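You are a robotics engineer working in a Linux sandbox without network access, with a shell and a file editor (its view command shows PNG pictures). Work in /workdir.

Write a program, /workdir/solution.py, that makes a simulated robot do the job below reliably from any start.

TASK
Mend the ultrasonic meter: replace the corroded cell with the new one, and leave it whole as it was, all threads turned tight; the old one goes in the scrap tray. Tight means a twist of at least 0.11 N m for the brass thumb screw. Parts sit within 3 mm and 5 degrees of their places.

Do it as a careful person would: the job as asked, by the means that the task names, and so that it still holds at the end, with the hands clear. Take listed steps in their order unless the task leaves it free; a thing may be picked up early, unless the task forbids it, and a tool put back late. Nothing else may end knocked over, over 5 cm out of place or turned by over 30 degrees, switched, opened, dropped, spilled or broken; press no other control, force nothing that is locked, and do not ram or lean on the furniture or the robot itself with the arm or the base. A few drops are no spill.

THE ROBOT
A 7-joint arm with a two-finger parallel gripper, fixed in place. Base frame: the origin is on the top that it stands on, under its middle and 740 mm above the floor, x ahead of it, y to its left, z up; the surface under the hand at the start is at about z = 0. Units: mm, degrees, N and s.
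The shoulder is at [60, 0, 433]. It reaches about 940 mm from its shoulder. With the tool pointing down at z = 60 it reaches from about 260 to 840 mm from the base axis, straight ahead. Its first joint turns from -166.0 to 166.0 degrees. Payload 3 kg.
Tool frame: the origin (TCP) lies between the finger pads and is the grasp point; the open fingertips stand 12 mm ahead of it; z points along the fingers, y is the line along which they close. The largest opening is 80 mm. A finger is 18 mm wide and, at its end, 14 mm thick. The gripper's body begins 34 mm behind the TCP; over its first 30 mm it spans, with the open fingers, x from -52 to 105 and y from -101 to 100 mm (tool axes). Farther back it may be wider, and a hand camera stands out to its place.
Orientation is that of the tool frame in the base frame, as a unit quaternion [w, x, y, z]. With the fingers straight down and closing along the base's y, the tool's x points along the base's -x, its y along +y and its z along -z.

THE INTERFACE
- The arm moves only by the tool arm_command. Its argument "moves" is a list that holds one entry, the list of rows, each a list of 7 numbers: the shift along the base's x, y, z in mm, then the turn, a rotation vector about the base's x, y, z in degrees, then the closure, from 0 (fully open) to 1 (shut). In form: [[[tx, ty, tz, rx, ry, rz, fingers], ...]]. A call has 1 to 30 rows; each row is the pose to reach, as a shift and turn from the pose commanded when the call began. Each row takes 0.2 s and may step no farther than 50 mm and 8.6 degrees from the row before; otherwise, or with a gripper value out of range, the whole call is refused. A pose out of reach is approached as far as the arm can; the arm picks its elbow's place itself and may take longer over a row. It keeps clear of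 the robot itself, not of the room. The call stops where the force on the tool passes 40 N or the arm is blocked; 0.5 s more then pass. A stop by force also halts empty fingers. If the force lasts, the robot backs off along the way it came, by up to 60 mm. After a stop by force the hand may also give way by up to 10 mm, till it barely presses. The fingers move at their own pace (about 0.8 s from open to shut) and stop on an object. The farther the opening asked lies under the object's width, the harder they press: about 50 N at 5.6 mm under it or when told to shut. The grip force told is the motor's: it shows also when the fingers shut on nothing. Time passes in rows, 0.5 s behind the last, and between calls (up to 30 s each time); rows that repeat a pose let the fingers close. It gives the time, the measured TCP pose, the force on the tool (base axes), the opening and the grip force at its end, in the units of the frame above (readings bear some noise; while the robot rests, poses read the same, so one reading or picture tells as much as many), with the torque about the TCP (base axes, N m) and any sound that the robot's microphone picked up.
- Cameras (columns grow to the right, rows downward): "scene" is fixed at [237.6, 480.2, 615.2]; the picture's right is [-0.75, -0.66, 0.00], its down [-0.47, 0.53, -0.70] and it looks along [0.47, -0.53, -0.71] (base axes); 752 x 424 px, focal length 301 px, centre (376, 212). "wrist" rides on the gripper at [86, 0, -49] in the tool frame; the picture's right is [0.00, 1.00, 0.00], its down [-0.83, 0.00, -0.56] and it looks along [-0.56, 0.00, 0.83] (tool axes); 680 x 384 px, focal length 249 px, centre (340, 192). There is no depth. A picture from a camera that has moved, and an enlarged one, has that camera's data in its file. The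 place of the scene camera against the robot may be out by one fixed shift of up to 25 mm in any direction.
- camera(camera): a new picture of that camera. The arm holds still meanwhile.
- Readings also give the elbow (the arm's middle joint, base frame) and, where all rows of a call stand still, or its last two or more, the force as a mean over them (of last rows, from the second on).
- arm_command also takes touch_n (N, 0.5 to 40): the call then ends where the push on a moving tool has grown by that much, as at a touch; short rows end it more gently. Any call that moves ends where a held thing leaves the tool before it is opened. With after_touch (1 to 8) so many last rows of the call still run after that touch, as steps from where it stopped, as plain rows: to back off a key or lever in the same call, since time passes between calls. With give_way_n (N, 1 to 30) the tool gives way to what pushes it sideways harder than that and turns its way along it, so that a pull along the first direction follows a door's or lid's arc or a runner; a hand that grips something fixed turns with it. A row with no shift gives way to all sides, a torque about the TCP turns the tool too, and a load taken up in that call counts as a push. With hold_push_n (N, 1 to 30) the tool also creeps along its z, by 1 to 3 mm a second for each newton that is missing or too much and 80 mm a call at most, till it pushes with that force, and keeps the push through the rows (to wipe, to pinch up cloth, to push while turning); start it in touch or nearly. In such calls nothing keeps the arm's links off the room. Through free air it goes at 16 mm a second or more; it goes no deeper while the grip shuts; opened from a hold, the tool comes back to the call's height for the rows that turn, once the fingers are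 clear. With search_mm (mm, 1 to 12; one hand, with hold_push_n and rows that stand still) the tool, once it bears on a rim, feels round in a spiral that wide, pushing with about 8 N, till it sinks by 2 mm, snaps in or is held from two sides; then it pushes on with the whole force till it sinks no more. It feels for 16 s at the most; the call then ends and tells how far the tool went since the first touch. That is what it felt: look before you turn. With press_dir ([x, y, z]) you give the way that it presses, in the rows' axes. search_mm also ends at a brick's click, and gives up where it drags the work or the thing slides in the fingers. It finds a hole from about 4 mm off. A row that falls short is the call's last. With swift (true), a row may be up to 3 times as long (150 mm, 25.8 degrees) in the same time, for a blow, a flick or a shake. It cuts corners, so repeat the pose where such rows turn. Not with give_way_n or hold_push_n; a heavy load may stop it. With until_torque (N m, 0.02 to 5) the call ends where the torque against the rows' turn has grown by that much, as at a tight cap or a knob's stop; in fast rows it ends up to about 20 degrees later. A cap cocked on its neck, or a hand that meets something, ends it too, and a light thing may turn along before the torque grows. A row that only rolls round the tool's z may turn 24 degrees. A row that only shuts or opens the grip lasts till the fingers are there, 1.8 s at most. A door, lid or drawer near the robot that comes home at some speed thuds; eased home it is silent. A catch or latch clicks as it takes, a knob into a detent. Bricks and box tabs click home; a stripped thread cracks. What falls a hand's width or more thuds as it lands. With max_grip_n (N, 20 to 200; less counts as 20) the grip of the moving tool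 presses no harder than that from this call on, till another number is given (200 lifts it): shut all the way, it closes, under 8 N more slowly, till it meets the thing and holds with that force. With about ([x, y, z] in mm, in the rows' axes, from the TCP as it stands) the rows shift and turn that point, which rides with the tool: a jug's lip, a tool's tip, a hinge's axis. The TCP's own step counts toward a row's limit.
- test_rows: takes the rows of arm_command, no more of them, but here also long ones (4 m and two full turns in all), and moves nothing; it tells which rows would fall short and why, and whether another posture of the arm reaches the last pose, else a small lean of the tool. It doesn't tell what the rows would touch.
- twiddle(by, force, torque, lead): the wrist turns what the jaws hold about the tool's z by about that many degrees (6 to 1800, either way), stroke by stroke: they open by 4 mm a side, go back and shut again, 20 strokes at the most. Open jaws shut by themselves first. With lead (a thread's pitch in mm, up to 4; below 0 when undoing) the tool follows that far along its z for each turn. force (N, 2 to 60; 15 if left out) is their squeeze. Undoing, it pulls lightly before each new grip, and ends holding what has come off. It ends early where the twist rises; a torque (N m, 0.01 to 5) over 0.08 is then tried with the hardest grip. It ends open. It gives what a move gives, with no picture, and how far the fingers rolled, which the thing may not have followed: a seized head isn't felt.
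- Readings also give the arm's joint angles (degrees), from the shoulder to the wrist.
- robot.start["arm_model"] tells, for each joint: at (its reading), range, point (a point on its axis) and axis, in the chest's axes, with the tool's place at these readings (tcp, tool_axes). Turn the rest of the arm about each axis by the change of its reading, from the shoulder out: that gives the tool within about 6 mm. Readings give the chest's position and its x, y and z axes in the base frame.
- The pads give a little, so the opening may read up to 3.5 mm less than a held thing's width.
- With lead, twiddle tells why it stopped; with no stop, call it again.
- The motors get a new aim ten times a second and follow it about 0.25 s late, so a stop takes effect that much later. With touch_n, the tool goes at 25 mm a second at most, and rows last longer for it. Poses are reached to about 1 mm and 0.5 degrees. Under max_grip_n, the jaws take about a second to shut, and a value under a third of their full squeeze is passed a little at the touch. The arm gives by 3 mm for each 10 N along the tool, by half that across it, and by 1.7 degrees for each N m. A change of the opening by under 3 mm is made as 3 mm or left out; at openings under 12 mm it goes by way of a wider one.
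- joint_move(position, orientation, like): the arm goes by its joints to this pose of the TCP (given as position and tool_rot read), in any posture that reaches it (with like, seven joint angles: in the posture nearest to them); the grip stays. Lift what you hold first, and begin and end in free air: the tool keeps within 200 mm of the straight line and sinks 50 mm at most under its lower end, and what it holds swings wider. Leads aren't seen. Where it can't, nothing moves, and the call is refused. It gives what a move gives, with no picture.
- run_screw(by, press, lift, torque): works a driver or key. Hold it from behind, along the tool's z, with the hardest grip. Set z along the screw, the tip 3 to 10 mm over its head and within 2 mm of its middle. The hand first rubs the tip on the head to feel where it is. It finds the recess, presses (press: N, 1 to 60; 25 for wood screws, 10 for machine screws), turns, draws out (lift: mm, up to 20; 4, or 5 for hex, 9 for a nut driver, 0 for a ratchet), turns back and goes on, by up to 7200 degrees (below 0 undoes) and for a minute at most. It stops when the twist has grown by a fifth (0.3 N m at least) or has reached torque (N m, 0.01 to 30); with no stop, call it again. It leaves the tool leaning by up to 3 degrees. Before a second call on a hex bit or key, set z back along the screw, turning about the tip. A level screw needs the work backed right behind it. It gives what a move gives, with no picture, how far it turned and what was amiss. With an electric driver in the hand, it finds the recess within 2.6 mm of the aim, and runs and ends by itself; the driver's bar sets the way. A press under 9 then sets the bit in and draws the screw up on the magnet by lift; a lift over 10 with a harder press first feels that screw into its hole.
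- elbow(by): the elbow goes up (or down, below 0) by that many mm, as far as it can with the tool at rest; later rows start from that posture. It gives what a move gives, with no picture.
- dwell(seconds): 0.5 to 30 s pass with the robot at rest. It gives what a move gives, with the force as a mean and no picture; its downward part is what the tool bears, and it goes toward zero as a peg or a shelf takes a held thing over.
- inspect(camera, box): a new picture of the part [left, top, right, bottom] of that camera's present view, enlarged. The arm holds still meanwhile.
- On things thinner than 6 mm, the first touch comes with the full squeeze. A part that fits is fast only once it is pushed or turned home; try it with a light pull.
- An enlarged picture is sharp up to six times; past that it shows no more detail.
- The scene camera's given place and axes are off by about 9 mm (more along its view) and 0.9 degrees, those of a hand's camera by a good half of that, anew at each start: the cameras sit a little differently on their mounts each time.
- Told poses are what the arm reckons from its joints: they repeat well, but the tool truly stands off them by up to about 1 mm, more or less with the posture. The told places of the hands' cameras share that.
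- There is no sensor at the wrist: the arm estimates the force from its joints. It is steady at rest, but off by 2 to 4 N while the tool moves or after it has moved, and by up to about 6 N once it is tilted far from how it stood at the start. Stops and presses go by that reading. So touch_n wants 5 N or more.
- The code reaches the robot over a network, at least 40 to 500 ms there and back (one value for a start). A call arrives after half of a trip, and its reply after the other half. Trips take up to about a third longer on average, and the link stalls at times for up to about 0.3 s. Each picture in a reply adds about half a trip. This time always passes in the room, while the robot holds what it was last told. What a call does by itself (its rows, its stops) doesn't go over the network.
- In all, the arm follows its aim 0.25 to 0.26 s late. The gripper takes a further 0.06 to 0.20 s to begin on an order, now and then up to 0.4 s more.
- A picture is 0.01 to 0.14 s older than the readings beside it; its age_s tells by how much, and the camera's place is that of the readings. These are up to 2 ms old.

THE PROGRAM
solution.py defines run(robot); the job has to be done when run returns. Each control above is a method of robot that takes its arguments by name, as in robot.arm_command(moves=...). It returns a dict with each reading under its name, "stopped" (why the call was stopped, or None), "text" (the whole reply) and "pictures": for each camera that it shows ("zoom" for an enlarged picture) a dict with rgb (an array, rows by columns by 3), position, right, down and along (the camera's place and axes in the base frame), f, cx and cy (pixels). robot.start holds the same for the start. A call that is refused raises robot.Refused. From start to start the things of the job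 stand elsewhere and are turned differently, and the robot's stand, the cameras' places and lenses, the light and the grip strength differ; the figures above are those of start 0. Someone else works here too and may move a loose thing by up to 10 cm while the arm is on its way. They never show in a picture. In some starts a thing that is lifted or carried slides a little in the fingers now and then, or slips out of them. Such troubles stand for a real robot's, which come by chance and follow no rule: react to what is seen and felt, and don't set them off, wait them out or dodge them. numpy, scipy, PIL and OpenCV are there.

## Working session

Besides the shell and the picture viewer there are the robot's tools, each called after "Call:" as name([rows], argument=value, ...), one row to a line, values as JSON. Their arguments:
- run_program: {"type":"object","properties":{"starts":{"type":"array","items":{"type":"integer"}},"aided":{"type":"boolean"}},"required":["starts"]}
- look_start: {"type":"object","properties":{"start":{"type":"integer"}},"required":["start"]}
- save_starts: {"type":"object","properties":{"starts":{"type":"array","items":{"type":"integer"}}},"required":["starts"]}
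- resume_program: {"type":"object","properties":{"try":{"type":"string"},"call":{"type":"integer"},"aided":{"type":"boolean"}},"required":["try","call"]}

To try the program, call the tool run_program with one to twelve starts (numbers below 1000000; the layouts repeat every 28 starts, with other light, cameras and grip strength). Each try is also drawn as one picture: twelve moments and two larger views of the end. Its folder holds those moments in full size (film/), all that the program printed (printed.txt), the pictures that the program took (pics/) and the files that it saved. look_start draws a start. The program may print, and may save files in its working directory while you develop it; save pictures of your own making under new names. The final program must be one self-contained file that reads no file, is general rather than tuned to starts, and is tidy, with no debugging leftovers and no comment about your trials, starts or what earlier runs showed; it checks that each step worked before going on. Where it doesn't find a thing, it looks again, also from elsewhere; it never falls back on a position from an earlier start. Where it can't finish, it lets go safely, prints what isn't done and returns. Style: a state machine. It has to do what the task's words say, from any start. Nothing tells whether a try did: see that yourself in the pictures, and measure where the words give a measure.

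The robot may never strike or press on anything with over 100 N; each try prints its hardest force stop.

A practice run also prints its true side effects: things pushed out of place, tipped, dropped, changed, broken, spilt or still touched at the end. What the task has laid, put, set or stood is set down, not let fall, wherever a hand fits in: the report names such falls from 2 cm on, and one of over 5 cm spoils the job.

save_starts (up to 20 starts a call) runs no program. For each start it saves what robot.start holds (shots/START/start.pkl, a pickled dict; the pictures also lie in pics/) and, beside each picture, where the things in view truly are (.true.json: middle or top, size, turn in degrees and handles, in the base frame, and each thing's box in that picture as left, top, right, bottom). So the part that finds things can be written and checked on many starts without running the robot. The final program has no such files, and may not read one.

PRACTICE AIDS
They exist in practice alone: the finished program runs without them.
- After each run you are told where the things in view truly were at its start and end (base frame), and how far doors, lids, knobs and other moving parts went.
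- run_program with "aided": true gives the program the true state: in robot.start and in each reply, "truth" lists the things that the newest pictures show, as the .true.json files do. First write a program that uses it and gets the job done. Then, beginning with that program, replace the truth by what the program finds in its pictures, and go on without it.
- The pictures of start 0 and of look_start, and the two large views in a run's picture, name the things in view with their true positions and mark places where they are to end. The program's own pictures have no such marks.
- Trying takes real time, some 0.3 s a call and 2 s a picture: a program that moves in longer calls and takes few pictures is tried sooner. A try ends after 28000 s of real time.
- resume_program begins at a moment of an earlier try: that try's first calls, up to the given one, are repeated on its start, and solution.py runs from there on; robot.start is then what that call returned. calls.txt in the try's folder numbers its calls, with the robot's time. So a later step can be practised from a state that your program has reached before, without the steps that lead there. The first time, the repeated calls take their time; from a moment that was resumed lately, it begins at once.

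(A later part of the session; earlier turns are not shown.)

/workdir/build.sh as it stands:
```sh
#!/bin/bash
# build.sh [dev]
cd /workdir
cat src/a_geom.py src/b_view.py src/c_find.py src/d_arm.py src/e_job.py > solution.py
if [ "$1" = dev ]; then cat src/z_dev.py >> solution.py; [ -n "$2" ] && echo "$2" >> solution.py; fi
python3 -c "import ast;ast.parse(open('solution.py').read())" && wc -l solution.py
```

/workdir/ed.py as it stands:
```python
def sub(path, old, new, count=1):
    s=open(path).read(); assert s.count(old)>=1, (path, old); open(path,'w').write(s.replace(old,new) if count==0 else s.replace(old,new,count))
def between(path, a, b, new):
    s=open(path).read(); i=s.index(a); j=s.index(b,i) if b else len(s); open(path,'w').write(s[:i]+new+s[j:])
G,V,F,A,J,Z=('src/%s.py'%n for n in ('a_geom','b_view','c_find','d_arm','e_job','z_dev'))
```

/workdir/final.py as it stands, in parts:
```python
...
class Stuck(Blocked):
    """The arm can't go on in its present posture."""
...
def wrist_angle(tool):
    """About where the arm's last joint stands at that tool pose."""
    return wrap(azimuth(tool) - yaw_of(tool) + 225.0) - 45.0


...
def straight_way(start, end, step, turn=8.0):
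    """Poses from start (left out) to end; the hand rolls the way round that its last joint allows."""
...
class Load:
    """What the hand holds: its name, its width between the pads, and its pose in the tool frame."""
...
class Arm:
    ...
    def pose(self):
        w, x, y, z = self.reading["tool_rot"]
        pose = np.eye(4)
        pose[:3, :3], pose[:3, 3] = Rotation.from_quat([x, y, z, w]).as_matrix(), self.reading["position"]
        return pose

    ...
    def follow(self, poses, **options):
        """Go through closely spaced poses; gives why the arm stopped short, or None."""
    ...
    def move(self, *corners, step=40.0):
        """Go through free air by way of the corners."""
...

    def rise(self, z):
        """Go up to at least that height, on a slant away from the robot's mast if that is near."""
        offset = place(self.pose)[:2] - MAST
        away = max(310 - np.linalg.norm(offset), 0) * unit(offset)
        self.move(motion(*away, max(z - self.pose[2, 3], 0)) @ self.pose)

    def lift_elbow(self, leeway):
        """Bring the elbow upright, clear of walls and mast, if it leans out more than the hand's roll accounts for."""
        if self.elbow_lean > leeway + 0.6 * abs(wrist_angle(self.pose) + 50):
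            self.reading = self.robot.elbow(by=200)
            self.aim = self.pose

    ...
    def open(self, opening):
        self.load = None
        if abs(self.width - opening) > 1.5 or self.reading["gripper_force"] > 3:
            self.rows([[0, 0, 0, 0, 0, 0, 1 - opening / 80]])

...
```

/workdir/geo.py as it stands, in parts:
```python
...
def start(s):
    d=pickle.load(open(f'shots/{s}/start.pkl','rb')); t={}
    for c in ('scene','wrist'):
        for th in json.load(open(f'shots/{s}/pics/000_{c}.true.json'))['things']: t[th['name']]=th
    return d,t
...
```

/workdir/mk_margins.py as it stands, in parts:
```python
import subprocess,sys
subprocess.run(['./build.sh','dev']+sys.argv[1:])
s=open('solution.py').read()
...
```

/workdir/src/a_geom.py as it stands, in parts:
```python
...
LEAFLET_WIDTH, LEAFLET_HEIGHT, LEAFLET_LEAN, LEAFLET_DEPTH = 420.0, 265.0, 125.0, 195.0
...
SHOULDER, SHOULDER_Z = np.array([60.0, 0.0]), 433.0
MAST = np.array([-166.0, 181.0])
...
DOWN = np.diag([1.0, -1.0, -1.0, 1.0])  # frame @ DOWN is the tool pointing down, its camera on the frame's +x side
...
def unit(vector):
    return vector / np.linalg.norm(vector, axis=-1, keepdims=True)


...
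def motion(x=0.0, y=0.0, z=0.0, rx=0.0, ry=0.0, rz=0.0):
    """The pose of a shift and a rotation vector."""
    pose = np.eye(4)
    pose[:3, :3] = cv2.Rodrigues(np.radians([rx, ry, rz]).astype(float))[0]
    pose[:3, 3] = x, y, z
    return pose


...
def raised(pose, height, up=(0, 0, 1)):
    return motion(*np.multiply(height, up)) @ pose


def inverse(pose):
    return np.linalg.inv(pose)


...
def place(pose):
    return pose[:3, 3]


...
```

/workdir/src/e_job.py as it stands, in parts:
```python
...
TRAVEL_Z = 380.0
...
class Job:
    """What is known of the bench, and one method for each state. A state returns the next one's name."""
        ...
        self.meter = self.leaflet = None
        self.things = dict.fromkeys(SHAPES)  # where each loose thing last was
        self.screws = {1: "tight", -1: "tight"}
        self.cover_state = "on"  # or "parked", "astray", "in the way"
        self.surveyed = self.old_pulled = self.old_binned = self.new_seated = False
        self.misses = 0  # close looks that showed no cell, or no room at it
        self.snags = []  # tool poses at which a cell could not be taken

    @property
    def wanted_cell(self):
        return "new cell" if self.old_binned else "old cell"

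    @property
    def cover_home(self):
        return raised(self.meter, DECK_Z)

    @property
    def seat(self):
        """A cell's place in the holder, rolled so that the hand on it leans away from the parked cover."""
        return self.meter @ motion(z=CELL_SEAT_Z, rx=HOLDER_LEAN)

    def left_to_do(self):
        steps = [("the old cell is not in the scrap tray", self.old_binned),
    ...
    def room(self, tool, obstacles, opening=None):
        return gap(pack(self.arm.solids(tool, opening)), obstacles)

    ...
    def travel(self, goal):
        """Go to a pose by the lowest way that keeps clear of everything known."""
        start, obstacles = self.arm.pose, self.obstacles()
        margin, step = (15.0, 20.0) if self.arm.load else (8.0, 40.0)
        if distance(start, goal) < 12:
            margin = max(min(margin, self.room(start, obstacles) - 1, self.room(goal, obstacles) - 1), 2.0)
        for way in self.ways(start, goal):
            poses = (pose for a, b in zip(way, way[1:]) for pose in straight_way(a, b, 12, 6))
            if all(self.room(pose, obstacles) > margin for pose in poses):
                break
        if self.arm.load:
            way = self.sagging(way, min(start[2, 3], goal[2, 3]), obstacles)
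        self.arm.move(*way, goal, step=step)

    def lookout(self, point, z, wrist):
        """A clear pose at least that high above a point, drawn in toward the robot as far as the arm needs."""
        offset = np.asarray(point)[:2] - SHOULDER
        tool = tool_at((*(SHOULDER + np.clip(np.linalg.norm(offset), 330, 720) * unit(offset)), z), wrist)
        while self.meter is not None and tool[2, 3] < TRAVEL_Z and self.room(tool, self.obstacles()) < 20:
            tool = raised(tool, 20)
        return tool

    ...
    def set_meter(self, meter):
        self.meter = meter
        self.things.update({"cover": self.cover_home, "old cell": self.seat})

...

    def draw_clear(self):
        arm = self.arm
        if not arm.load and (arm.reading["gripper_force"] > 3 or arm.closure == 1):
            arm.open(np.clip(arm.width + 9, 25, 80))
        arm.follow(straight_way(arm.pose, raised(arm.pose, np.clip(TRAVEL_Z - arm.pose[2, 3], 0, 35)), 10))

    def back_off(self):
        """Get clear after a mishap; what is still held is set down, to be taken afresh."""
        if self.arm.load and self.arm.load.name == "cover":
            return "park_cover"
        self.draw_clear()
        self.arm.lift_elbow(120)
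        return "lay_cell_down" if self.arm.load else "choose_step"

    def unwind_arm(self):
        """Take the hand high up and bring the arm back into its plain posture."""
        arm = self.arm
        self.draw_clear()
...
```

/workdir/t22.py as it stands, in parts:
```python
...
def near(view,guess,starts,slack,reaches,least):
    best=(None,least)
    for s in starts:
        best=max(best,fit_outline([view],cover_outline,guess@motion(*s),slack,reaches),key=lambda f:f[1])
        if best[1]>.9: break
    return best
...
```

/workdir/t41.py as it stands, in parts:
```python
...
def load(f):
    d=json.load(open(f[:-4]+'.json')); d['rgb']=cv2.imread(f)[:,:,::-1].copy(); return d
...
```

```bash
cd /workdir && python3 - <<'E'
import pickle, numpy as np
d=pickle.load(open('runs/119_start13/rec.pkl','rb'))
for r in d['rec'][-12:]:
    g=r['reading']; print(r['n'], r['state'], g['position'], np.round(g['tool_rot'],2), g['joint angles'], g['elbow'])
E
sed -n 1,80p src/a_geom.py
```

```text
130 fetch_cell [441.3, 373.2, 275.1] [ 0.    0.78 -0.63  0.  ] [48.7, 10.7, -4.3, 130.2, 0.8, 39.2, -58.5] [157.1, 101.1, 728.2]
132 fetch_cell [441.6, 373.0, 240.3] [0.   0.22 0.98 0.  ] [64.0, 15.7, -19.3, 130.8, 9.1, 34.6, 63.5] [155.0, 131.9, 715.9]
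134 fetch_cell [441.3, 373.3, 240.1] [ 0.    0.73 -0.68  0.  ] [47.4, 14.9, -2.9, 130.7, 1.1, 34.5, -50.9] [172.0, 115.0, 716.9]
136 fetch_cell [441.8, 373.1, 240.7] [0.   0.96 0.3  0.  ] [30.7, 15.2, 13.4, 130.7, -6.2, 34.6, -165.8] [187.9, 98.1, 716.8]
138 fetch_cell [499.4, 412.7, 149.8] [0.   0.96 0.29 0.  ] [32.7, 35.4, 10.2, 114.3, -11.8, 31.3, -162.2] [261.9, 146.9, 643.0]
140 fetch_cell [499.4, 412.8, 150.0] [0.   0.96 0.29 0.  ] [32.7, 35.4, 10.2, 114.3, -11.8, 31.3, -162.2] [262.1, 147.1, 644.2]
150 fetch_cell [399.9, 395.3, 218.0] [-0.   -0.59  0.81  0.  ] [70.4, 17.2, -20.2, 133.1, 11.6, 31.1, -31.4] [143.0, 148.0, 712.0]
153 fetch_cell [415.8, 434.0, 64.6] [-0.02 -0.68  0.73 -0.01] [63.4, 43.6, -10.7, 117.4, 16.3, 22.3, -46.2] [198.1, 240.0, 606.1]
159 bin_old_cell [703.0, 380.6, 58.6] [ 0.   -0.38  0.93 -0.  ] [43.0, 70.7, -18.7, 64.3, 23.7, 48.4, -23.9] [315.0, 202.1, 464.2]
165 check_tray [705.6, 380.9, 120.2] [ 0.   -0.39  0.92  0.  ] [44.3, 63.2, -20.2, 69.1, 23.6, 51.5, -25.7] [307.0, 200.9, 506.0]
167 fetch_cell [307.6, 218.3, 161.1] [-0.   -0.47  0.88  0.  ] [68.2, 6.5, -21.6, 166.6, 19.6, 8.0, -28.8] [130.1, 93.1, 737.9]
170 fetch_cell [282.4, 216.1, 67.7] [ 0.14  0.67  0.72 -0.13] [50.7, 46.4, 9.5, 124.8, 142.3, -32.8, 0.0] [230.0, 229.2, 592.1]
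"""Change the cell of the ultrasonic meter.

A state machine: find the meter, calibrate the hand camera on its display, undo the thumb screws,
lift the cover off with the screws hanging in it, put the old cell in the scrap tray, press the new
one in with its red end at the red post, put the cover back and tighten the screws.
After a mishap the hand backs off, looks again and takes the job up where it stands.

Units are mm, degrees and N. Poses are 4x4 matrices. The meter's frame lies on the table under the
middle of the cover, with x toward the red post and y toward the display.
"""
import itertools
from collections import Counter
from contextlib import suppress
from dataclasses import dataclass
from functools import cache

import cv2
import numpy as np
from scipy import ndimage
from scipy.optimize import least_squares
from scipy.spatial.transform import Rotation

# ---------------------------------------------------------------- sizes of the parts

DECK_Z = 78.0
SCREW_X = 44.0
HEAD_RADIUS = 9.0
THREAD_PITCH, THREAD_ANGLE = 0.7, 2200.0
COVER_LENGTH, COVER_WIDTH, COVER_HEIGHT = 111.0, 45.0, 28.0
CELL_RADIUS, CELL_RIM_RADIUS = 9.0, 8.8
CELL_BACK, CELL_BAND, CELL_FRONT = -24.35, 16.1, 23.55
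CELL_LENGTH, CELL_SEAT_Z, CELL_TIPPED_Z = 50.0, 91.0, 102.0
# x, z and pitch of a cell in the holder: pressed home, lying on the clips, or with one end on a post
HOLDER_RESTS = [(0, CELL_SEAT_Z, 0), (0, 97.5, 0), (-5, 103, 15), (5, 103, -15), (-13, 100, 24), (13, 100, -24)]
LEVEL, TIPPED, ON_END = (0,), (-54, -36, -18, 18, 36, 54), (-90, 90)  # the pitches of a cell in each posture
SLEEVE_HUES, SLEEVE_XS, BAND_XS = {"old cell": "brown", "new cell": "green"}, range(-20, 13, 4), (18, 20, 22)
LCD = (-3.5, 45.5, 35.4, 58.9)
LCD_Z = 84.3
TRAY_LENGTH, TRAY_WIDTH, TRAY_HEIGHT, TRAY_FLOOR = 140.0, 100.0, 30.0, 4.0
LEAFLET_WIDTH, LEAFLET_HEIGHT, LEAFLET_LEAN, LEAFLET_DEPTH = 420.0, 265.0, 125.0, 195.0

# Boxes are (x0, x1, y0, y1, z0, z1).
METER_BODY = (-57, 57, -24, 68, 0, LCD_Z)
METER_PLATE = (-104, 104, -28, 76, 0, 11)
METER_PARTS = [(-57, 57, -24, 68, 0, DECK_Z), (-57, 57, 28, 68, DECK_Z, LCD_Z),  # case, display
               (-65, 65, -1, 51, 0, 58), (-79, 79, 10, 40, 20, 52), METER_PLATE]  # clamp, pipe
CELL_HOLDER = [(-31, -25.5, -16, 16, DECK_Z, 100), (25.5, 31, -16, 16, DECK_Z, 100),  # posts
               (-23, -17, -13, 13, DECK_Z, 96), (17, 23, -13, 13, DECK_Z, 96)]  # clips
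SCREW_STAND = [(168, 250, 98, 126, 0, 43), (155, 265, 98, 126, 0, 8)]
PEG_STRIP = [(150, 342, -14, 17, 0, 4)] + [(x - 3, x + 3, y - 1.5, y + 1.5, 0, 13)
                                           for x in (180, 220, 270, 310) for y in (-9.5, 12.5)]
COVER_BOX = (-COVER_LENGTH / 2, COVER_LENGTH / 2, -COVER_WIDTH / 2, COVER_WIDTH / 2, 0, COVER_HEIGHT)
HEAD_BOXES = [(x - 11, x + 11, -11, 11, COVER_HEIGHT, COVER_HEIGHT + 21) for x in (-SCREW_X, SCREW_X)]
CELL_BOX = (-26, 26, -9, 9, -9, 9)
TRAY_PARTS = [(-72, -61, -52, 52, 0, 32), (61, 72, -52, 52, 0, 32), (-72, 72, -52, -41, 0, 32),
              (-72, 72, 41, 52, 0, 32), (-72, 72, -52, 52, 0, TRAY_FLOOR)]
SHAPES = {"cover": [COVER_BOX] + HEAD_BOXES, "old cell": [CELL_BOX], "new cell": [CELL_BOX], "scrap tray": TRAY_PARTS}

# The robot: its slab and mast in the base frame, its hand in the tool frame.
SHOULDER, SHOULDER_Z = np.array([60.0, 0.0]), 433.0
MAST = np.array([-166.0, 181.0])
WRIST_BEHIND, WRIST_INWARD, WRIST_REACH = 207.0, 88.0, 695.0
WRIST_ANGLES = (-223.0, 130.0)
ROBOT_STAND = [(-230, 145, -115, 220, 0, 102), (-200, -130, 145, 215, 0, 900)]
TABLE = (-2000, 2000, -2000, 2000, -100, 0)
FINGERTIP = 12.0
HAND_BOXES = [(-24, 24, -101, 101, -105, -34), (-53, -24, -17, 17, -88, -45),
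              (70, 106, -16, 16, -88, -42), (24, 70, -7, 7, -100, -65), (-45, 45, -90, 85, -160, -105)]
WRIST_BOXES = [(-120, 46, -48, 56, -52, 82), (-136, -40, -48, 130, -36, 82)]


def finger_boxes(opening, narrowest=None):
    """The two fingers; with narrowest, all the room that they pass through while they close that far."""
    inner, outer = (opening if narrowest is None else narrowest) / 2, opening / 2
    return [(-9, 9, *sorted((side * inner, side * (outer + thickness))), top, tip)
            for side in (-1, 1) for thickness, top, tip in ((14, -8, FINGERTIP), (19, -16, -8), (25, -34, -16))]


# ---------------------------------------------------------------- poses
```

```bash
cd /workdir && cat > solution.py <<'E'
import numpy as np
def show(tag, d): print(tag, d['position'], d['joint angles'], d['elbow'], d['grip_width'], d['stopped'])
def run(robot):
    show('start', robot.start)
    print(robot.test_rows(moves=[[[0,0,35,0,0,0,1]]])['text'][:600])
    print(robot.test_rows(moves=[[[0,0,35,0,0,-15,1]]])['text'][:600])
    print(robot.test_rows(moves=[[[0,0,340,0,0,-30,1]]])['text'][:600])
    d = robot.arm_command(moves=[[[0,0,9*i,0,0,-4*i,1] for i in range(1,5)]]); show('roll', d); print(d['text'][-500:])
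    d = robot.arm_command(moves=[[[0,0,30*i,0,0,-3*i,1] for i in range(1,11)]]); show('up', d); print(d['text'][-500:])
E
```

```text
(no output)
```

Call:
resume_program(try="119_start13", call=176, aided=true)

```text
start 13: the program ran to its end; ended at 387 s after 5 calls; force stops 0; side effects: sv cell is still touched; picture: runs/120_start13/film.png
truly, at the start (base frame, mm): white battery cover middle [458.0, 305.0, 92.0], turned -135.0 degrees; new cell middle [284.0, 197.0, 9.0], turned 94.0 degrees; brass thumb screw middle [489.0, 337.0, 97.0], turned -135.0 degrees; brass thumb screw middle [427.0, 274.0, 97.0], turned -135.0 degrees; scrap tray top [707.0, 382.0, 4.0], turned 45.0 degrees; leaflet middle [581.0, 24.0, 133.0], turned -127.0 degrees; scrap tray middle [707.0, 382.0, 15.0], turned -135.0 degrees
truly, at the end (base frame, mm): white battery cover middle [498.0, 266.0, 98.0], turned -135.0 degrees; new cell middle [276.0, 203.0, 218.0], turned 162.0 degrees; brass thumb screw middle [530.0, 296.0, 108.0], turned 60.0 degrees; brass thumb screw middle [468.0, 234.0, 108.0], turned 58.0 degrees; leaflet middle [581.0, 24.0, 133.0], turned -127.0 degrees
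start [276.6, 203.8, 34.1] [142.8, 82.3, -53.1, 154.0, 121.0, 67.5, -208.3] [-154.9, 246.0, 426.1] 16.8 None
would fall short: row 1 (row 1: the arm would meet the robot's body; short by 34.0 mm and 0.0 degrees; another posture of the arm reaches the last pose)
every row is in reach
would fall short: row 1 (row 1: the arm would meet the robot's body; short by 279.0 mm and 24.0 degrees; another posture of the arm reaches the last pose)
roll [276.4, 204.1, 69.5] [141.4, 73.5, -58.3, 157.2, 113.6, 62.7, -194.7] [-142.8, 251.0, 481.1] 16.8 None
time: 384.5
position: [276.4, 204.1, 69.5]
tool_rot: [-0.001, 1.0, -0.019, 0.002]
wrist_force: [0.1, -1.0, -1.1]
wrist_torque: [0.08, 0.18, 0.19]
grip_width: 16.8
gripper_force: 50.4
joint angles: [141.4, 73.5, -58.3, 157.2, 113.6, 62.7, -194.7]
elbow: [-142.8, 251.0, 481.1]
joints allow a turn about the tool's z of: [330.0, -10.0]
chest position: [-0.1, 0.0, 432.9]
chest axes: [[1.0, 0.0, 0.0], [0.0, 1.0, 0.0], [0.0, 0.0, 1.0]]
up [276.8, 203.6, 223.4] [163.3, 41.6, -101.3, 168.8, 67.6, 44.9, -163.6] [-105.9, 134.1, 680.0] 16.8 None
8, -0.154, -0.001]
wrist_force: [-1.0, -1.3, -1.5]
wrist_torque: [0.09, 0.1, 0.08]
grip_width: 16.8
gripper_force: 50.2
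joint angles: [163.3, 41.6, -101.3, 168.8, 67.6, 44.9, -163.6]
elbow: [-105.9, 134.1, 680.0]
out of reach, approached as far as the arm can: row 6 (row 6: the arm would meet the robot's body; short by 26.0 mm and 3.0 degrees)
joints allow a turn about the tool's z of: [0.0, -40.0]
chest position: [-0.1, 0.0, 432.9]
chest axes: [[1.0, 0.0, 0.0], [0.0, 1.0, 0.0], [0.0, 0.0, 1.0]]
```

```bash
cd /workdir && cp final.py solution.py
```

```text
(no output)
```

```bash
cd /workdir && python3 - <<'E'
import pickle, glob, numpy as np
from scipy.spatial.transform import Rotation as R
rows=[]; n=0
for f in glob.glob('runs/*/rec.pkl'):
    try: d=pickle.load(open(f,'rb'))
    except Exception: continue
    n+=1
    for r in d['rec']:
        g=r['reading']
        if 'joint angles' not in g: continue
        j=g['joint angles']; w,x,y,z=g['tool_rot']; M=R.from_quat([x,y,z,w]).as_matrix(); p=np.array(g['position']); wr=p-207*M[:,2]
        rows.append((j[5], j[4], f.split('/')[1], r['n'], r['state'], np.hypot(p[0]-60,p[1]), np.hypot(wr[0]-60,wr[1]), p[2], j[6]))
print(n,len(rows))
seen=set()
for r in sorted(rows):
    if r[2] in seen: continue
    seen.add(r[2]); print('J6 %.0f J5 %.0f %s #%d %s r%.0f wr%.0f z%.0f J7 %.0f'%r)
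    if len(seen)>32: break
E
```

```text
349 12855
J6 -33 J5 142 119_start13 #170 fetch_cell r310 wr363 z68 J7 0
J6 -33 J5 52 119_start2 #192 fetch_cell r483 wr411 z67 J7 -90
J6 -32 J5 44 119_start10 #169 fetch_cell r465 wr392 z67 J7 -15
J6 -32 J5 45 118_start10 #204 fetch_cell r465 wr393 z68 J7 -16
J6 -29 J5 52 118_start3 #194 fetch_cell r395 wr347 z68 J7 15
J6 -28 J5 -52 118_start4 #180 fetch_cell r326 wr296 z67 J7 -38
J6 -26 J5 56 119_start0 #209 fetch_cell r453 wr396 z68 J7 -5
J6 -23 J5 -20 079_start3023 #139 fetch_cell r390 wr348 z68 J7 -42
J6 -23 J5 -14 108_start8035 #131 fetch_cell r389 wr346 z68 J7 -48
J6 -22 J5 -17 103_start8035 #115 fetch_cell r390 wr347 z68 J7 -45
J6 -22 J5 -18 080_start4003 #115 fetch_cell r389 wr347 z69 J7 -43
J6 -22 J5 -11 119_start4 #170 fetch_cell r326 wr294 z68 J7 -79
J6 -22 J5 -1 048_start531 #115 fetch_cell r390 wr348 z69 J7 -61
J6 -21 J5 37 118_start0 #250 fetch_cell r431 wr380 z68 J7 24
J6 -20 J5 -8 023_start27 #109 fetch_cell r391 wr351 z70 J7 -52
J6 -20 J5 -60 057_start547 #115 fetch_cell r316 wr309 z68 J7 -74
J6 -19 J5 6 047_start83 #127 fetch_cell r390 wr353 z69 J7 -62
J6 -19 J5 4 074_start2015 #137 fetch_cell r388 wr353 z67 J7 -62
J6 -19 J5 46 035_start13 #115 fetch_cell r298 wr296 z65 J7 -94
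J6 -18 J5 -17 073_start2001 #131 fetch_cell r299 wr295 z65 J7 -41
J6 -16 J5 -15 107_start8016 #131 fetch_cell r313 wr309 z63 J7 -3
J6 -15 J5 8 107_start8021 #134 fetch_cell r298 wr298 z64 J7 -60
J6 -15 J5 -4 102_start8021 #117 fetch_cell r298 wr299 z65 J7 -50
J6 -14 J5 -60 073_start2003 #158 fetch_cell r313 wr315 z67 J7 -79
J6 -14 J5 24 099_start6000 #118 fetch_cell r312 wr312 z66 J7 -34
J6 -13 J5 6 023_start18 #128 fetch_cell r316 wr314 z64 J7 -48
J6 -13 J5 -56 106_start8023 #118 fetch_cell r315 wr315 z67 J7 -83
J6 -13 J5 -6 101_start8016 #115 fetch_cell r312 wr313 z64 J7 -9
J6 -13 J5 -25 035_start15 #115 fetch_cell r314 wr314 z68 J7 -110
J6 -12 J5 -46 102_start8023 #128 fetch_cell r314 wr315 z68 J7 -92
J6 -12 J5 -4 080_start4012 #115 fetch_cell r312 wr314 z64 J7 -11
J6 -12 J5 -29 067_start1023 #117 fetch_cell r313 wr314 z67 J7 -108
J6 -11 J5 17 037_start8 #115 fetch_cell r313 wr317 z65 J7 -28
```

```bash
cd /workdir && python3 - <<'E'
import pickle, glob, numpy as np
rows=[]
for f in glob.glob('shots/*/start.pkl'):
    d=pickle.load(open(f,'rb')); p=np.array(d['position']); rows.append((np.hypot(p[0]-60,p[1]), np.hypot(p[0]+166,p[1]-181), p[2], f.split('/')[1]))
print(len(rows))
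for r in sorted(rows)[:14]: print('r%.0f mast%.0f z%.0f %s'%r)
E
```

```text
288
r350 mast371 z382 5495
r356 mast168 z322 5363
r356 mast167 z292 5159
r368 mast508 z384 5075
r373 mast660 z326 4002
r373 mast345 z365 291
r373 mast281 z320 4015
r373 mast567 z318 5086
r378 mast435 z334 147
r378 mast322 z282 102
r379 mast387 z386 5866
r380 mast373 z289 183
r381 mast424 z352 4008
r385 mast578 z374 5503
```

```bash
cd /workdir && python3 - <<'E'
from ed import *
between(A, '    def rise(self, z):', '    def lift_elbow', '''    def rise(self, z):
        """Go up to at least that height, on a slant away from the robot's mast or shoulder if that is near."""
        offsets = (place(self.pose)[:2] - MAST, 310), (place(self.pose)[:2] - SHOULDER, 345)
        away = sum(max(room - np.linalg.norm(offset), 0) * unit(offset) for offset, room in offsets)
        self.move(motion(*away, max(z - self.pose[2, 3], 0)) @ self.pose)

''')
between(J, '    def draw_clear(self):', '    def back_off', '''    def draw_clear(self, roll=0.0):
        arm = self.arm
        if not arm.load and (arm.reading["gripper_force"] > 3 or arm.closure == 1):
            arm.open(np.clip(arm.width + 9, 25, 80))
        above = raised(arm.pose, np.clip(TRAVEL_Z - arm.pose[2, 3], 0, 35))
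        arm.follow(straight_way(arm.pose, above @ motion(rz=roll), 10))

''')
sub(J, '''        self.draw_clear()
        with suppress(Stuck):
            arm.move(raised(arm.pose, max(TRAVEL_Z - arm.pose[2, 3], 0)))
''', '''        try:
            self.draw_clear()
        except Stuck:
            self.draw_clear(roll=np.clip(-45 - arm.reading["joint angles"][6], -15, 15))
        with suppress(Stuck):
            arm.rise(TRAVEL_Z)
''')
E
cat > x_unwind.py <<'E'
import pickle as _p
_D = _p.loads(__BLOB__)
def run(robot):
    class R:
        Refused = robot.Refused
        def __getattr__(s, n):
            def call(**k):
                d = getattr(robot, n)(**k)
                if 'position' in d: print(n, d['position'], d['joint angles'], d['elbow'], d['grip_width'], d['stopped'])
                return d
            return call
    r = R(); r.start = dict(robot.start, pictures=robot.camera(camera='wrist')['pictures'])
    job = Job(r); job.set_meter(np.array(_D['meter'])); job.leaflet = np.array(_D['leaflet']); job.things.update({k: np.array(v) for k, v in _D['things'].items()})
    job.arm.closure = 1.0; job.arm.load = Load('new cell', 18, inverse(motion(z=4.5) @ DOWN)); job.old_binned = True
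    state = 'unwind_arm'
    for i in range(6):
        print('==', state)
        if state == 'choose_step': break
        try: state = getattr(job, state)()
        except Stuck as e: print('stuck'); state = 'unwind_arm'
        except (Blocked, robot.Refused) as e: print(repr(e)); state = 'back_off'
        except Dropped: print('dropped'); break
E
python3 - <<'E'
import pickle, subprocess
d=pickle.load(open('/workdir/runs/119_start13/rec.pkl','rb'))
blob=pickle.dumps(dict(meter=d['meter'].tolist(), leaflet=d['leaflet'].tolist(), things={k:v.tolist() for k,v in d['things'].items()}))
subprocess.run(['./build.sh'],cwd='/workdir')
open('/workdir/solution.py','a').write('\n'+open('/workdir/x_unwind.py').read().replace('__BLOB__',repr(blob)))
E
```

```text
1819 solution.py
```

Call:
resume_program(try="119_start13", call=176, aided=true)

```text
start 13: the program ran to its end; ended at 396 s after 13 calls; force stops 0; side effects: sv cell is still touched; picture: runs/121_start13/film.png
truly, at the start (base frame, mm): white battery cover middle [458.0, 305.0, 92.0], turned -135.0 degrees; new cell middle [284.0, 197.0, 9.0], turned 94.0 degrees; brass thumb screw middle [489.0, 337.0, 97.0], turned -135.0 degrees; brass thumb screw middle [427.0, 274.0, 97.0], turned -135.0 degrees; scrap tray top [707.0, 382.0, 4.0], turned 45.0 degrees; leaflet middle [581.0, 24.0, 133.0], turned -127.0 degrees; scrap tray middle [707.0, 382.0, 15.0], turned -135.0 degrees
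truly, at the end (base frame, mm): white battery cover middle [498.0, 266.0, 98.0], turned -135.0 degrees; new cell middle [297.0, 224.0, 250.0], turned 179.0 degrees; brass thumb screw middle [530.0, 296.0, 108.0], turned 60.0 degrees; leaflet middle [581.0, 24.0, 133.0], turned -127.0 degrees
== unwind_arm
arm_command [276.5, 203.7, 34.7] [142.8, 82.3, -53.2, 154.1, 120.9, 67.6, -208.8] [-154.9, 246.0, 426.1] 16.8 None
arm_command [276.5, 203.9, 69.4] [141.7, 73.9, -58.3, 157.3, 113.7, 63.1, -195.4] [-144.0, 251.0, 479.2] 16.8 None
arm_command [297.2, 223.7, 255.1] [162.7, 43.2, -106.6, 164.4, 59.7, 49.4, -176.3] [-107.0, 135.0, 678.8] 16.8 None
== back_off
arm_command [297.1, 224.1, 255.4] [162.8, 43.3, -106.7, 164.4, 59.8, 49.5, -176.2] [-107.0, 135.0, 678.8] 16.8 None
stuck
== unwind_arm
arm_command [297.2, 224.1, 255.5] [162.8, 43.4, -106.7, 164.4, 59.8, 49.5, -176.2] [-107.0, 135.0, 678.8] 16.8 None
arm_command [297.1, 224.1, 255.5] [162.8, 43.3, -106.7, 164.4, 59.8, 49.5, -176.2] [-107.0, 135.0, 678.8] 16.8 None
stuck
== unwind_arm
arm_command [297.1, 224.1, 255.5] [162.8, 43.3, -106.7, 164.4, 59.8, 49.5, -176.2] [-107.0, 135.0, 678.8] 16.8 None
arm_command [297.1, 224.1, 255.5] [162.8, 43.3, -106.7, 164.4, 59.8, 49.5, -176.2] [-107.0, 135.0, 678.8] 16.8 None
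stuck
== unwind_arm
arm_command [297.1, 224.1, 255.5] [162.8, 43.3, -106.7, 164.4, 59.8, 49.5, -176.2] [-107.0, 135.0, 678.8] 16.8 None
arm_command [297.2, 224.1, 255.5] [162.8, 43.3, -106.7, 164.4, 59.8, 49.5, -176.2] [-107.0, 135.0, 678.8] 16.8 None
stuck
== unwind_arm
arm_command [297.1, 224.1, 255.5] [162.8, 43.3, -106.7, 164.4, 59.8, 49.5, -176.2] [-107.0, 135.0, 678.8] 16.8 None
arm_command [297.1, 224.1, 255.5] [162.8, 43.3, -106.7, 164.4, 59.8, 49.5, -176.2] [-107.0, 135.0, 678.8] 16.8 None
stuck
```

```bash
cd /workdir && cp final.py solution.py
```

```text
(no output)
```

```bash
cd /workdir && cp bak/src_2200/d_arm.py /tmp/d_old.py && python3 - <<'E'
from ed import *
between(J, '    def draw_clear(self', '    def back_off', '''    def draw_clear(self):
        arm = self.arm
        if not arm.load and (arm.reading["gripper_force"] > 3 or arm.closure == 1):
            arm.open(np.clip(arm.width + 9, 25, 80))
        arm.follow(straight_way(arm.pose, raised(arm.pose, np.clip(TRAVEL_Z - arm.pose[2, 3], 0, 35)), 10))

    def ease_wrist(self):
        """Roll the hand toward the middle of the last joint's range, as far as there is room."""
        arm, obstacles = self.arm, self.obstacles() if self.meter is not None else None
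        roll = -45 - arm.reading["joint angles"][6]
        poses = [arm.pose @ motion(rz=turn) for turn in np.linspace(0, roll, 2 + int(abs(roll) / 8))[1:]]
        arm.follow(list(itertools.takewhile(lambda pose: obstacles is None or self.room(pose, obstacles) > 5, poses)))

''')
between(J, '''        try:
            self.draw_clear()
        except Stuck:''', '        if arm.pose[2, 3] > LEAFLET_HEIGHT', '''        with suppress(Stuck):
            self.draw_clear()
        with suppress(Stuck):
            self.ease_wrist()
        with suppress(Stuck):
            arm.rise(TRAVEL_Z)
''')
E
python3 - <<'E'
import pickle, subprocess
d=pickle.load(open('/workdir/runs/119_start13/rec.pkl','rb'))
blob=pickle.dumps(dict(meter=d['meter'].tolist(), leaflet=d['leaflet'].tolist(), things={k:v.tolist() for k,v in d['things'].items()}))
subprocess.run(['./build.sh'],cwd='/workdir')
open('/workdir/solution.py','a').write('\n'+open('/workdir/x_unwind.py').read().replace('__BLOB__',repr(blob)))
E
```

```text
1825 solution.py
```

Call:
resume_program(try="119_start13", call=176, aided=true)

```text
start 13: the program ran to its end; ended at 400 s after 13 calls; force stops 0; side effects: sv cell is still touched; picture: runs/122_start13/film.png
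truly, at the start (base frame, mm): white battery cover middle [458.0, 305.0, 92.0], turned -135.0 degrees; new cell middle [284.0, 197.0, 9.0], turned 94.0 degrees; brass thumb screw middle [489.0, 337.0, 97.0], turned -135.0 degrees; brass thumb screw middle [427.0, 274.0, 97.0], turned -135.0 degrees; scrap tray top [707.0, 382.0, 4.0], turned 45.0 degrees; leaflet middle [581.0, 24.0, 133.0], turned -127.0 degrees; scrap tray middle [707.0, 382.0, 15.0], turned -135.0 degrees
truly, at the end (base frame, mm): white battery cover middle [498.0, 266.0, 98.0], turned -135.0 degrees; new cell middle [299.0, 226.0, 256.0], turned 49.0 degrees; brass thumb screw middle [530.0, 296.0, 108.0], turned 60.0 degrees; brass thumb screw middle [468.0, 234.0, 108.0], turned 58.0 degrees; leaflet middle [581.0, 24.0, 133.0], turned -127.0 degrees
== unwind_arm
arm_command [276.5, 203.7, 34.7] [142.8, 82.3, -53.2, 154.1, 120.9, 67.6, -208.8] [-154.9, 246.0, 426.1] 16.8 None
arm_command [276.1, 204.1, 35.0] [119.3, 57.2, -45.1, 151.0, 113.5, 40.3, -58.9] [-33.9, 288.1, 555.0] 16.8 None
arm_command [297.7, 225.3, 256.2] [162.7, 43.2, -106.7, 164.2, 59.5, 49.5, -27.4] [-106.0, 134.0, 679.8] 16.8 None
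== back_off
arm_command [297.8, 225.5, 256.2] [162.7, 43.2, -106.7, 164.2, 59.5, 49.5, -27.4] [-105.9, 135.2, 680.1] 16.8 None
stuck
== unwind_arm
arm_command [297.8, 225.5, 256.2] [162.7, 43.2, -106.7, 164.2, 59.5, 49.5, -27.4] [-105.9, 135.2, 680.1] 16.8 None
arm_command [298.2, 225.4, 255.9] [163.4, 41.8, -107.3, 164.4, 58.5, 48.0, -44.2] [-102.1, 130.1, 684.9] 16.8 None
arm_command [298.6, 225.9, 261.2] [164.0, 42.8, -108.5, 164.2, 57.7, 49.3, -43.9] [-106.0, 129.0, 682.9] 16.8 None
== back_off
arm_command [298.7, 225.8, 261.1] [164.0, 42.8, -108.5, 164.2, 57.8, 49.2, -43.9] [-106.0, 129.0, 682.9] 16.8 None
stuck
== unwind_arm
arm_command [298.7, 225.8, 261.1] [164.0, 42.8, -108.5, 164.2, 57.8, 49.2, -43.9] [-106.0, 129.0, 682.9] 16.8 None
arm_command [298.7, 225.8, 260.9] [163.8, 43.2, -108.2, 164.2, 58.2, 49.5, -45.0] [-107.9, 130.0, 680.9] 16.8 None
arm_command [298.7, 225.8, 260.9] [163.8, 43.2, -108.2, 164.2, 58.2, 49.5, -45.0] [-107.9, 130.0, 680.9] 16.8 None
== back_off
arm_command [298.7, 225.8, 260.9] [163.8, 43.2, -108.2, 164.2, 58.2, 49.5, -45.0] [-107.9, 130.0, 680.9] 16.8 None
stuck
```

```bash
cd /workdir && cp final.py solution.py
```

```text
(no output)
```

```bash
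cd /workdir && python3 - <<'E'
from ed import *
between(J, '    def draw_clear(self', '    def back_off', '''    def draw_clear(self, roll=0.0):
        arm = self.arm
        if not arm.load and (arm.reading["gripper_force"] > 3 or arm.closure == 1):
            arm.open(np.clip(arm.width + 9, 25, 80))
        above = raised(arm.pose, np.clip(TRAVEL_Z - arm.pose[2, 3], 0, 35))
        arm.follow(straight_way(arm.pose, above @ motion(rz=roll), 10))

''')
between(J, '''        with suppress(Stuck):
            self.draw_clear()''', '            goal = self.lookout(place(arm.pose), TRAVEL_Z, np.clip', '''        with suppress(Stuck):
            self.draw_clear(roll=np.clip(-45 - arm.reading["joint angles"][6], -15, 15))
            arm.rise(TRAVEL_Z)
        if arm.pose[2, 3] > LEAFLET_HEIGHT + 70 or (self.surveyed and self.room(arm.pose, self.obstacles()) > 90):
''')
E
grep -n "def gap" -A22 src/a_geom.py; grep -n "def unwind_arm" -A14 src/e_job.py
python3 - <<'E'
import pickle, subprocess
d=pickle.load(open('/workdir/runs/119_start13/rec.pkl','rb'))
blob=pickle.dumps(dict(meter=d['meter'].tolist(), leaflet=d['leaflet'].tolist(), things={k:v.tolist() for k,v in d['things'].items()}))
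subprocess.run(['./build.sh'],cwd='/workdir')
open('/workdir/solution.py','a').write('\n'+open('/workdir/x_unwind.py').read().replace('__BLOB__',repr(blob)).replace('job.old_binned = True','job.old_binned = job.surveyed = True'))
E
```

```text
162:def gap(first, second):
163-    """The least gap between two packs of boxes, by separating axes; below 0 where they overlap."""
164-    (middle_a, axes_a, half_a), (middle_b, axes_b, half_b) = first, second
165-    pairs = len(middle_a), len(middle_b)
166-    crossed = np.cross(axes_a[:, None, :, None], axes_b[None, :, None]).reshape(*pairs, 9, 3)
167-    ways = np.concatenate([np.broadcast_to(axes_a[:, None], (*pairs, 3, 3)),
168-                           np.broadcast_to(axes_b[None], (*pairs, 3, 3)), unit(crossed + 1e-9)], 2)
169-    apart = np.abs(ways @ (middle_b[None] - middle_a[:, None])[..., None])[..., 0]
170-    apart -= np.abs(ways @ (axes_a * half_a[..., None]).transpose(0, 2, 1)[:, None]).sum(-1)
171-    apart -= np.abs(ways @ (axes_b * half_b[..., None]).transpose(0, 2, 1)[None]).sum(-1)
172-    return float(apart.max(-1).min())
173-
174-
175-def hidden_by(box, eye, points):
176-    """Which points the box hides from the eye; all are given in the box's frame."""
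177-    ray = points - eye
178-    ray = np.where(np.abs(ray) < 1e-9, 1e-9, ray)
179-    a, b = (np.array(box[::2]) - eye) / ray, (np.array(box[1::2]) - eye) / ray
180-    enter, leave = np.minimum(a, b).max(-1), np.maximum(a, b).min(-1)
181-    return (enter < leave) & (leave > 0) & (enter < 0.995)
182-
183-
184-def ring(x, radius, count=48):
719:    def unwind_arm(self):
720-        """Take the hand high up and bring the arm back into its plain posture."""
721-        arm = self.arm
722-        with suppress(Stuck):
723-            self.draw_clear(roll=np.clip(-45 - arm.reading["joint angles"][6], -15, 15))
724-            arm.rise(TRAVEL_Z)
725-        if arm.pose[2, 3] > LEAFLET_HEIGHT + 70 or (self.surveyed and self.room(arm.pose, self.obstacles()) > 90):
726-            goal = self.lookout(place(arm.pose), TRAVEL_Z, np.clip(wrist_angle(arm.pose), -110, 20))
727-            arm.swing(goal, (azimuth(goal), 0, 0, 125, 0, 55, wrist_angle(goal)))
728-        return "back_off" if arm.load else "choose_step"
729-
730-    def give_up(self, mishaps):
731-        """Set down what is held, let go and take the hand away."""
732-        arm = self.arm
733-        with suppress(*mishaps):
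1816 solution.py
```

Call:
resume_program(try="119_start13", call=176, aided=true)

```text
start 13: the program ran to its end; ended at 392 s after 11 calls; force stops 0; side effects: sv cell is still touched; picture: runs/123_start13/film.png
truly, at the start (base frame, mm): white battery cover middle [458.0, 305.0, 92.0], turned -135.0 degrees; new cell middle [284.0, 197.0, 9.0], turned 94.0 degrees; brass thumb screw middle [489.0, 337.0, 97.0], turned -135.0 degrees; brass thumb screw middle [427.0, 274.0, 97.0], turned -135.0 degrees; scrap tray top [707.0, 382.0, 4.0], turned 45.0 degrees; leaflet middle [581.0, 24.0, 133.0], turned -127.0 degrees; scrap tray middle [707.0, 382.0, 15.0], turned -135.0 degrees
truly, at the end (base frame, mm): white battery cover middle [498.0, 266.0, 98.0], turned -135.0 degrees; new cell middle [297.0, 223.0, 250.0], turned 179.0 degrees; brass thumb screw middle [530.0, 296.0, 108.0], turned 60.0 degrees; leaflet middle [581.0, 24.0, 133.0], turned -127.0 degrees
== unwind_arm
arm_command [276.6, 203.5, 69.0] [141.2, 73.6, -58.3, 157.2, 113.6, 62.9, -195.8] [-141.9, 252.0, 480.9] 16.8 None
arm_command [297.4, 223.0, 254.6] [162.6, 43.2, -106.6, 164.4, 59.8, 49.5, -176.6] [-106.0, 135.0, 680.2] 16.8 None
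Refused('it found no way there; nothing moved')
== back_off
arm_command [297.3, 223.3, 254.9] [162.6, 43.3, -106.6, 164.4, 59.9, 49.5, -176.6] [-107.0, 135.0, 679.2] 16.8 None
stuck
== unwind_arm
arm_command [297.3, 223.3, 254.9] [162.6, 43.3, -106.6, 164.4, 59.9, 49.5, -176.6] [-107.0, 135.0, 679.2] 16.8 None
Refused('it found no way there; nothing moved')
== back_off
arm_command [297.3, 223.3, 254.9] [162.6, 43.3, -106.6, 164.4, 59.9, 49.5, -176.6] [-107.0, 135.0, 679.2] 16.8 None
stuck
== unwind_arm
arm_command [297.3, 223.3, 254.9] [162.6, 43.3, -106.6, 164.4, 59.9, 49.5, -176.6] [-107.0, 135.0, 679.2] 16.8 None
Refused('it found no way there; nothing moved')
== back_off
arm_command [297.3, 223.3, 254.9] [162.6, 43.3, -106.6, 164.4, 59.9, 49.5, -176.6] [-107.0, 135.0, 679.2] 16.8 None
stuck
```

```bash
cd /workdir && cp final.py solution.py
```

```text
(no output)
```

```bash
cd /workdir && python3 - <<'E'
from ed import *
between(J, '    def draw_clear(self', '    def back_off', '''    def draw_clear(self):
        arm = self.arm
        if not arm.load and (arm.reading["gripper_force"] > 3 or arm.closure == 1):
            arm.open(np.clip(arm.width + 9, 25, 80))
        arm.follow(straight_way(arm.pose, raised(arm.pose, np.clip(TRAVEL_Z - arm.pose[2, 3], 0, 35)), 10))

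''')
between(J, '''        with suppress(Stuck):
            self.draw_clear(roll''', '            goal = self.lookout(place(arm.pose), TRAVEL_Z, np.clip', '''        with suppress(Stuck):
            self.draw_clear()
            arm.rise(TRAVEL_Z)
        if arm.pose[2, 3] > LEAFLET_HEIGHT + 70:
''')
sub(J, '''        self.arm.move(*way, goal, step=step)
''', '''        self.arm.move(*way, goal, step=step)
        if self.arm.wrist_flipped:
            raise Stuck("the wrist has turned over")
''')
sub(A, '''    @property
    def held(self):''', '''    @property
    def wrist_flipped(self):
        """Whether the forearm has rolled over, so that the last joint stands half a turn from its usual angle."""
        return abs(self.reading["joint angles"][6] - wrist_angle(self.pose)) > 120

    @property
    def held(self):''')
E
python3 - <<'E'
import pickle, subprocess, glob, sys, numpy as np
sys.path.insert(0,'/workdir')
d=pickle.load(open('/workdir/runs/119_start13/rec.pkl','rb'))
blob=pickle.dumps(dict(meter=d['meter'].tolist(), leaflet=d['leaflet'].tolist(), things={k:v.tolist() for k,v in d['things'].items()}))
subprocess.run(['./build.sh'],cwd='/workdir')
import solution as S
from scipy.spatial.transform import Rotation as R
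rows=[]
for f in glob.glob('runs/*/rec.pkl'):
    try: e=pickle.load(open(f,'rb'))
    except Exception: continue
    for r in e['rec']:
        g=r['reading']
        if 'joint angles' not in g: continue
        j=g['joint angles']; w,x,y,z=g['tool_rot']; M=np.eye(4); M[:3,:3]=R.from_quat([x,y,z,w]).as_matrix(); M[:3,3]=g['position']
        rows.append((abs(j[6]-S.wrist_angle(M)), j[4], j[5], f.split('/')[1], r['n'], r['state']))
for r in sorted(rows)[::-1][:16]: print('off %.0f J5 %.0f J6 %.0f %s #%d %s'%r)
print('by J5')
for r in sorted(rows,key=lambda r:-abs(r[1]))[:12]: print('off %.0f J5 %.0f J6 %.0f %s #%d %s'%r)
open('/workdir/solution.py','a').write('\n'+open('/workdir/x_unwind.py').read().replace('__BLOB__',repr(blob)).replace('job.old_binned = True','job.old_binned = job.surveyed = True; job.arm.load = None; job.arm.closure = 1 - job.arm.width / 80; print(job.arm.wrist_flipped)'))
E
```

```text
1822 solution.py
off 130 J5 142 J6 -33 119_start13 #170 fetch_cell
off 122 J5 130 J6 5 108_start8040 #115 fetch_cell
off 101 J5 116 J6 -1 048_start517 #115 fetch_cell
off 91 J5 -95 J6 4 050_start541 #133 fetch_cover
off 89 J5 -98 J6 9 107_start8016 #220 fetch_cell
off 89 J5 94 J6 12 050_start540 #95 fetch_cover
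off 87 J5 116 J6 -0 119_start24 #217 fetch_cell
off 85 J5 -141 J6 45 118_start14 #183 fetch_cell
off 81 J5 -88 J6 4 107_start8016 #186 fetch_cell
off 80 J5 -99 J6 4 073_start2003 #170 fetch_cell
off 75 J5 78 J6 4 050_start542 #168 fetch_cover
off 75 J5 93 J6 39 055_start544 #298 fetch_cover
off 74 J5 92 J6 38 056_start541 #214 park_cover
off 74 J5 94 J6 32 056_start544 #180 fetch_cover
off 74 J5 82 J6 24 050_start534 #133 fetch_cover
off 74 J5 -84 J6 10 107_start8016 #230 fetch_cell
by J5
off 130 J5 142 J6 -33 119_start13 #170 fetch_cell
off 85 J5 -141 J6 45 118_start14 #183 fetch_cell
off 122 J5 130 J6 5 108_start8040 #115 fetch_cell
off 87 J5 116 J6 -0 119_start24 #217 fetch_cell
off 101 J5 116 J6 -1 048_start517 #115 fetch_cell
off 54 J5 -101 J6 78 119_start4 #476 fetch_cell
off 54 J5 -101 J6 77 119_start4 #432 fetch_cell
off 54 J5 -100 J6 76 119_start4 #467 fetch_cell
off 55 J5 -100 J6 76 119_start4 #450 fetch_cell
off 55 J5 -100 J6 76 119_start4 #458 fetch_cell
off 55 J5 -100 J6 75 119_start4 #407 fetch_cell
off 55 J5 -100 J6 74 119_start4 #474 fetch_cell
```

Call:
resume_program(try="119_start13", call=169, aided=true)

```text
start 13: the program ran to its end; ended at 369 s after 3 calls; force stops 0; side effects: none; picture: runs/124_start13/film.png
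truly, at the start (base frame, mm): white battery cover middle [458.0, 305.0, 92.0], turned -135.0 degrees; new cell middle [284.0, 197.0, 9.0], turned 94.0 degrees; brass thumb screw middle [489.0, 337.0, 97.0], turned -135.0 degrees; brass thumb screw middle [427.0, 274.0, 97.0], turned -135.0 degrees; scrap tray top [707.0, 382.0, 4.0], turned 45.0 degrees; leaflet middle [581.0, 24.0, 133.0], turned -127.0 degrees; scrap tray middle [707.0, 382.0, 15.0], turned -135.0 degrees
truly, at the end (base frame, mm): new cell middle [284.0, 197.0, 9.0], turned 94.0 degrees; leaflet middle [581.0, 24.0, 133.0], turned -127.0 degrees
True
== unwind_arm
arm_command [282.1, 216.5, 102.9] [59.9, 40.8, -2.2, 125.5, 159.2, -32.8, -17.0] [198.1, 231.0, 618.9] 33.7 None
arm_command [283.4, 215.9, 113.2] [62.8, 39.1, -6.4, 126.1, 163.9, -32.7, -22.4] [189.0, 230.1, 626.1] 33.7 None
== choose_step
```

```bash
cd /workdir && cp final.py solution.py
```

```text
(no output)
```

```bash
cd /workdir && python3 - <<'E'
from ed import *
sub(J, '''        if self.arm.wrist_flipped:
            raise Stuck("the wrist has turned over")
''', '')
between(A, '''    @property
    def wrist_flipped''', '''    @property
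    def held(self):''', '')
E
./build.sh && awk 'length>120' solution.py | wc -l && python3 -m pyflakes solution.py 2>/dev/null; diff final.py solution.py | grep -c '^[<>]'; grep -n "def unwind_arm" -A11 solution.py; cp solution.py bak/cand_0100.py; rm -rf bak/src_0100; cp -r src bak/src_0100; md5sum solution.py; ls runs | grep -E "start70(3[6-9]|[4-9])" | head
```

```text
1815 solution.py
0
102
1764:    def unwind_arm(self):
1765-        """Take the hand high up and bring the arm back into its plain posture."""
1766-        arm = self.arm
1767-        with suppress(Stuck):
1768-            self.draw_clear()
1769-            arm.rise(TRAVEL_Z)
1770-        if arm.pose[2, 3] > LEAFLET_HEIGHT + 70:
1771-            goal = self.lookout(place(arm.pose), TRAVEL_Z, np.clip(wrist_angle(arm.pose), -110, 20))
1772-            arm.swing(goal, (azimuth(goal), 0, 0, 125, 0, 55, wrist_angle(goal)))
1773-        return "back_off" if arm.load else "choose_step"
1774-
1775-    def give_up(self, mishaps):
87884bd99da47b5fec8fdedfd20ba5aa  solution.py
```

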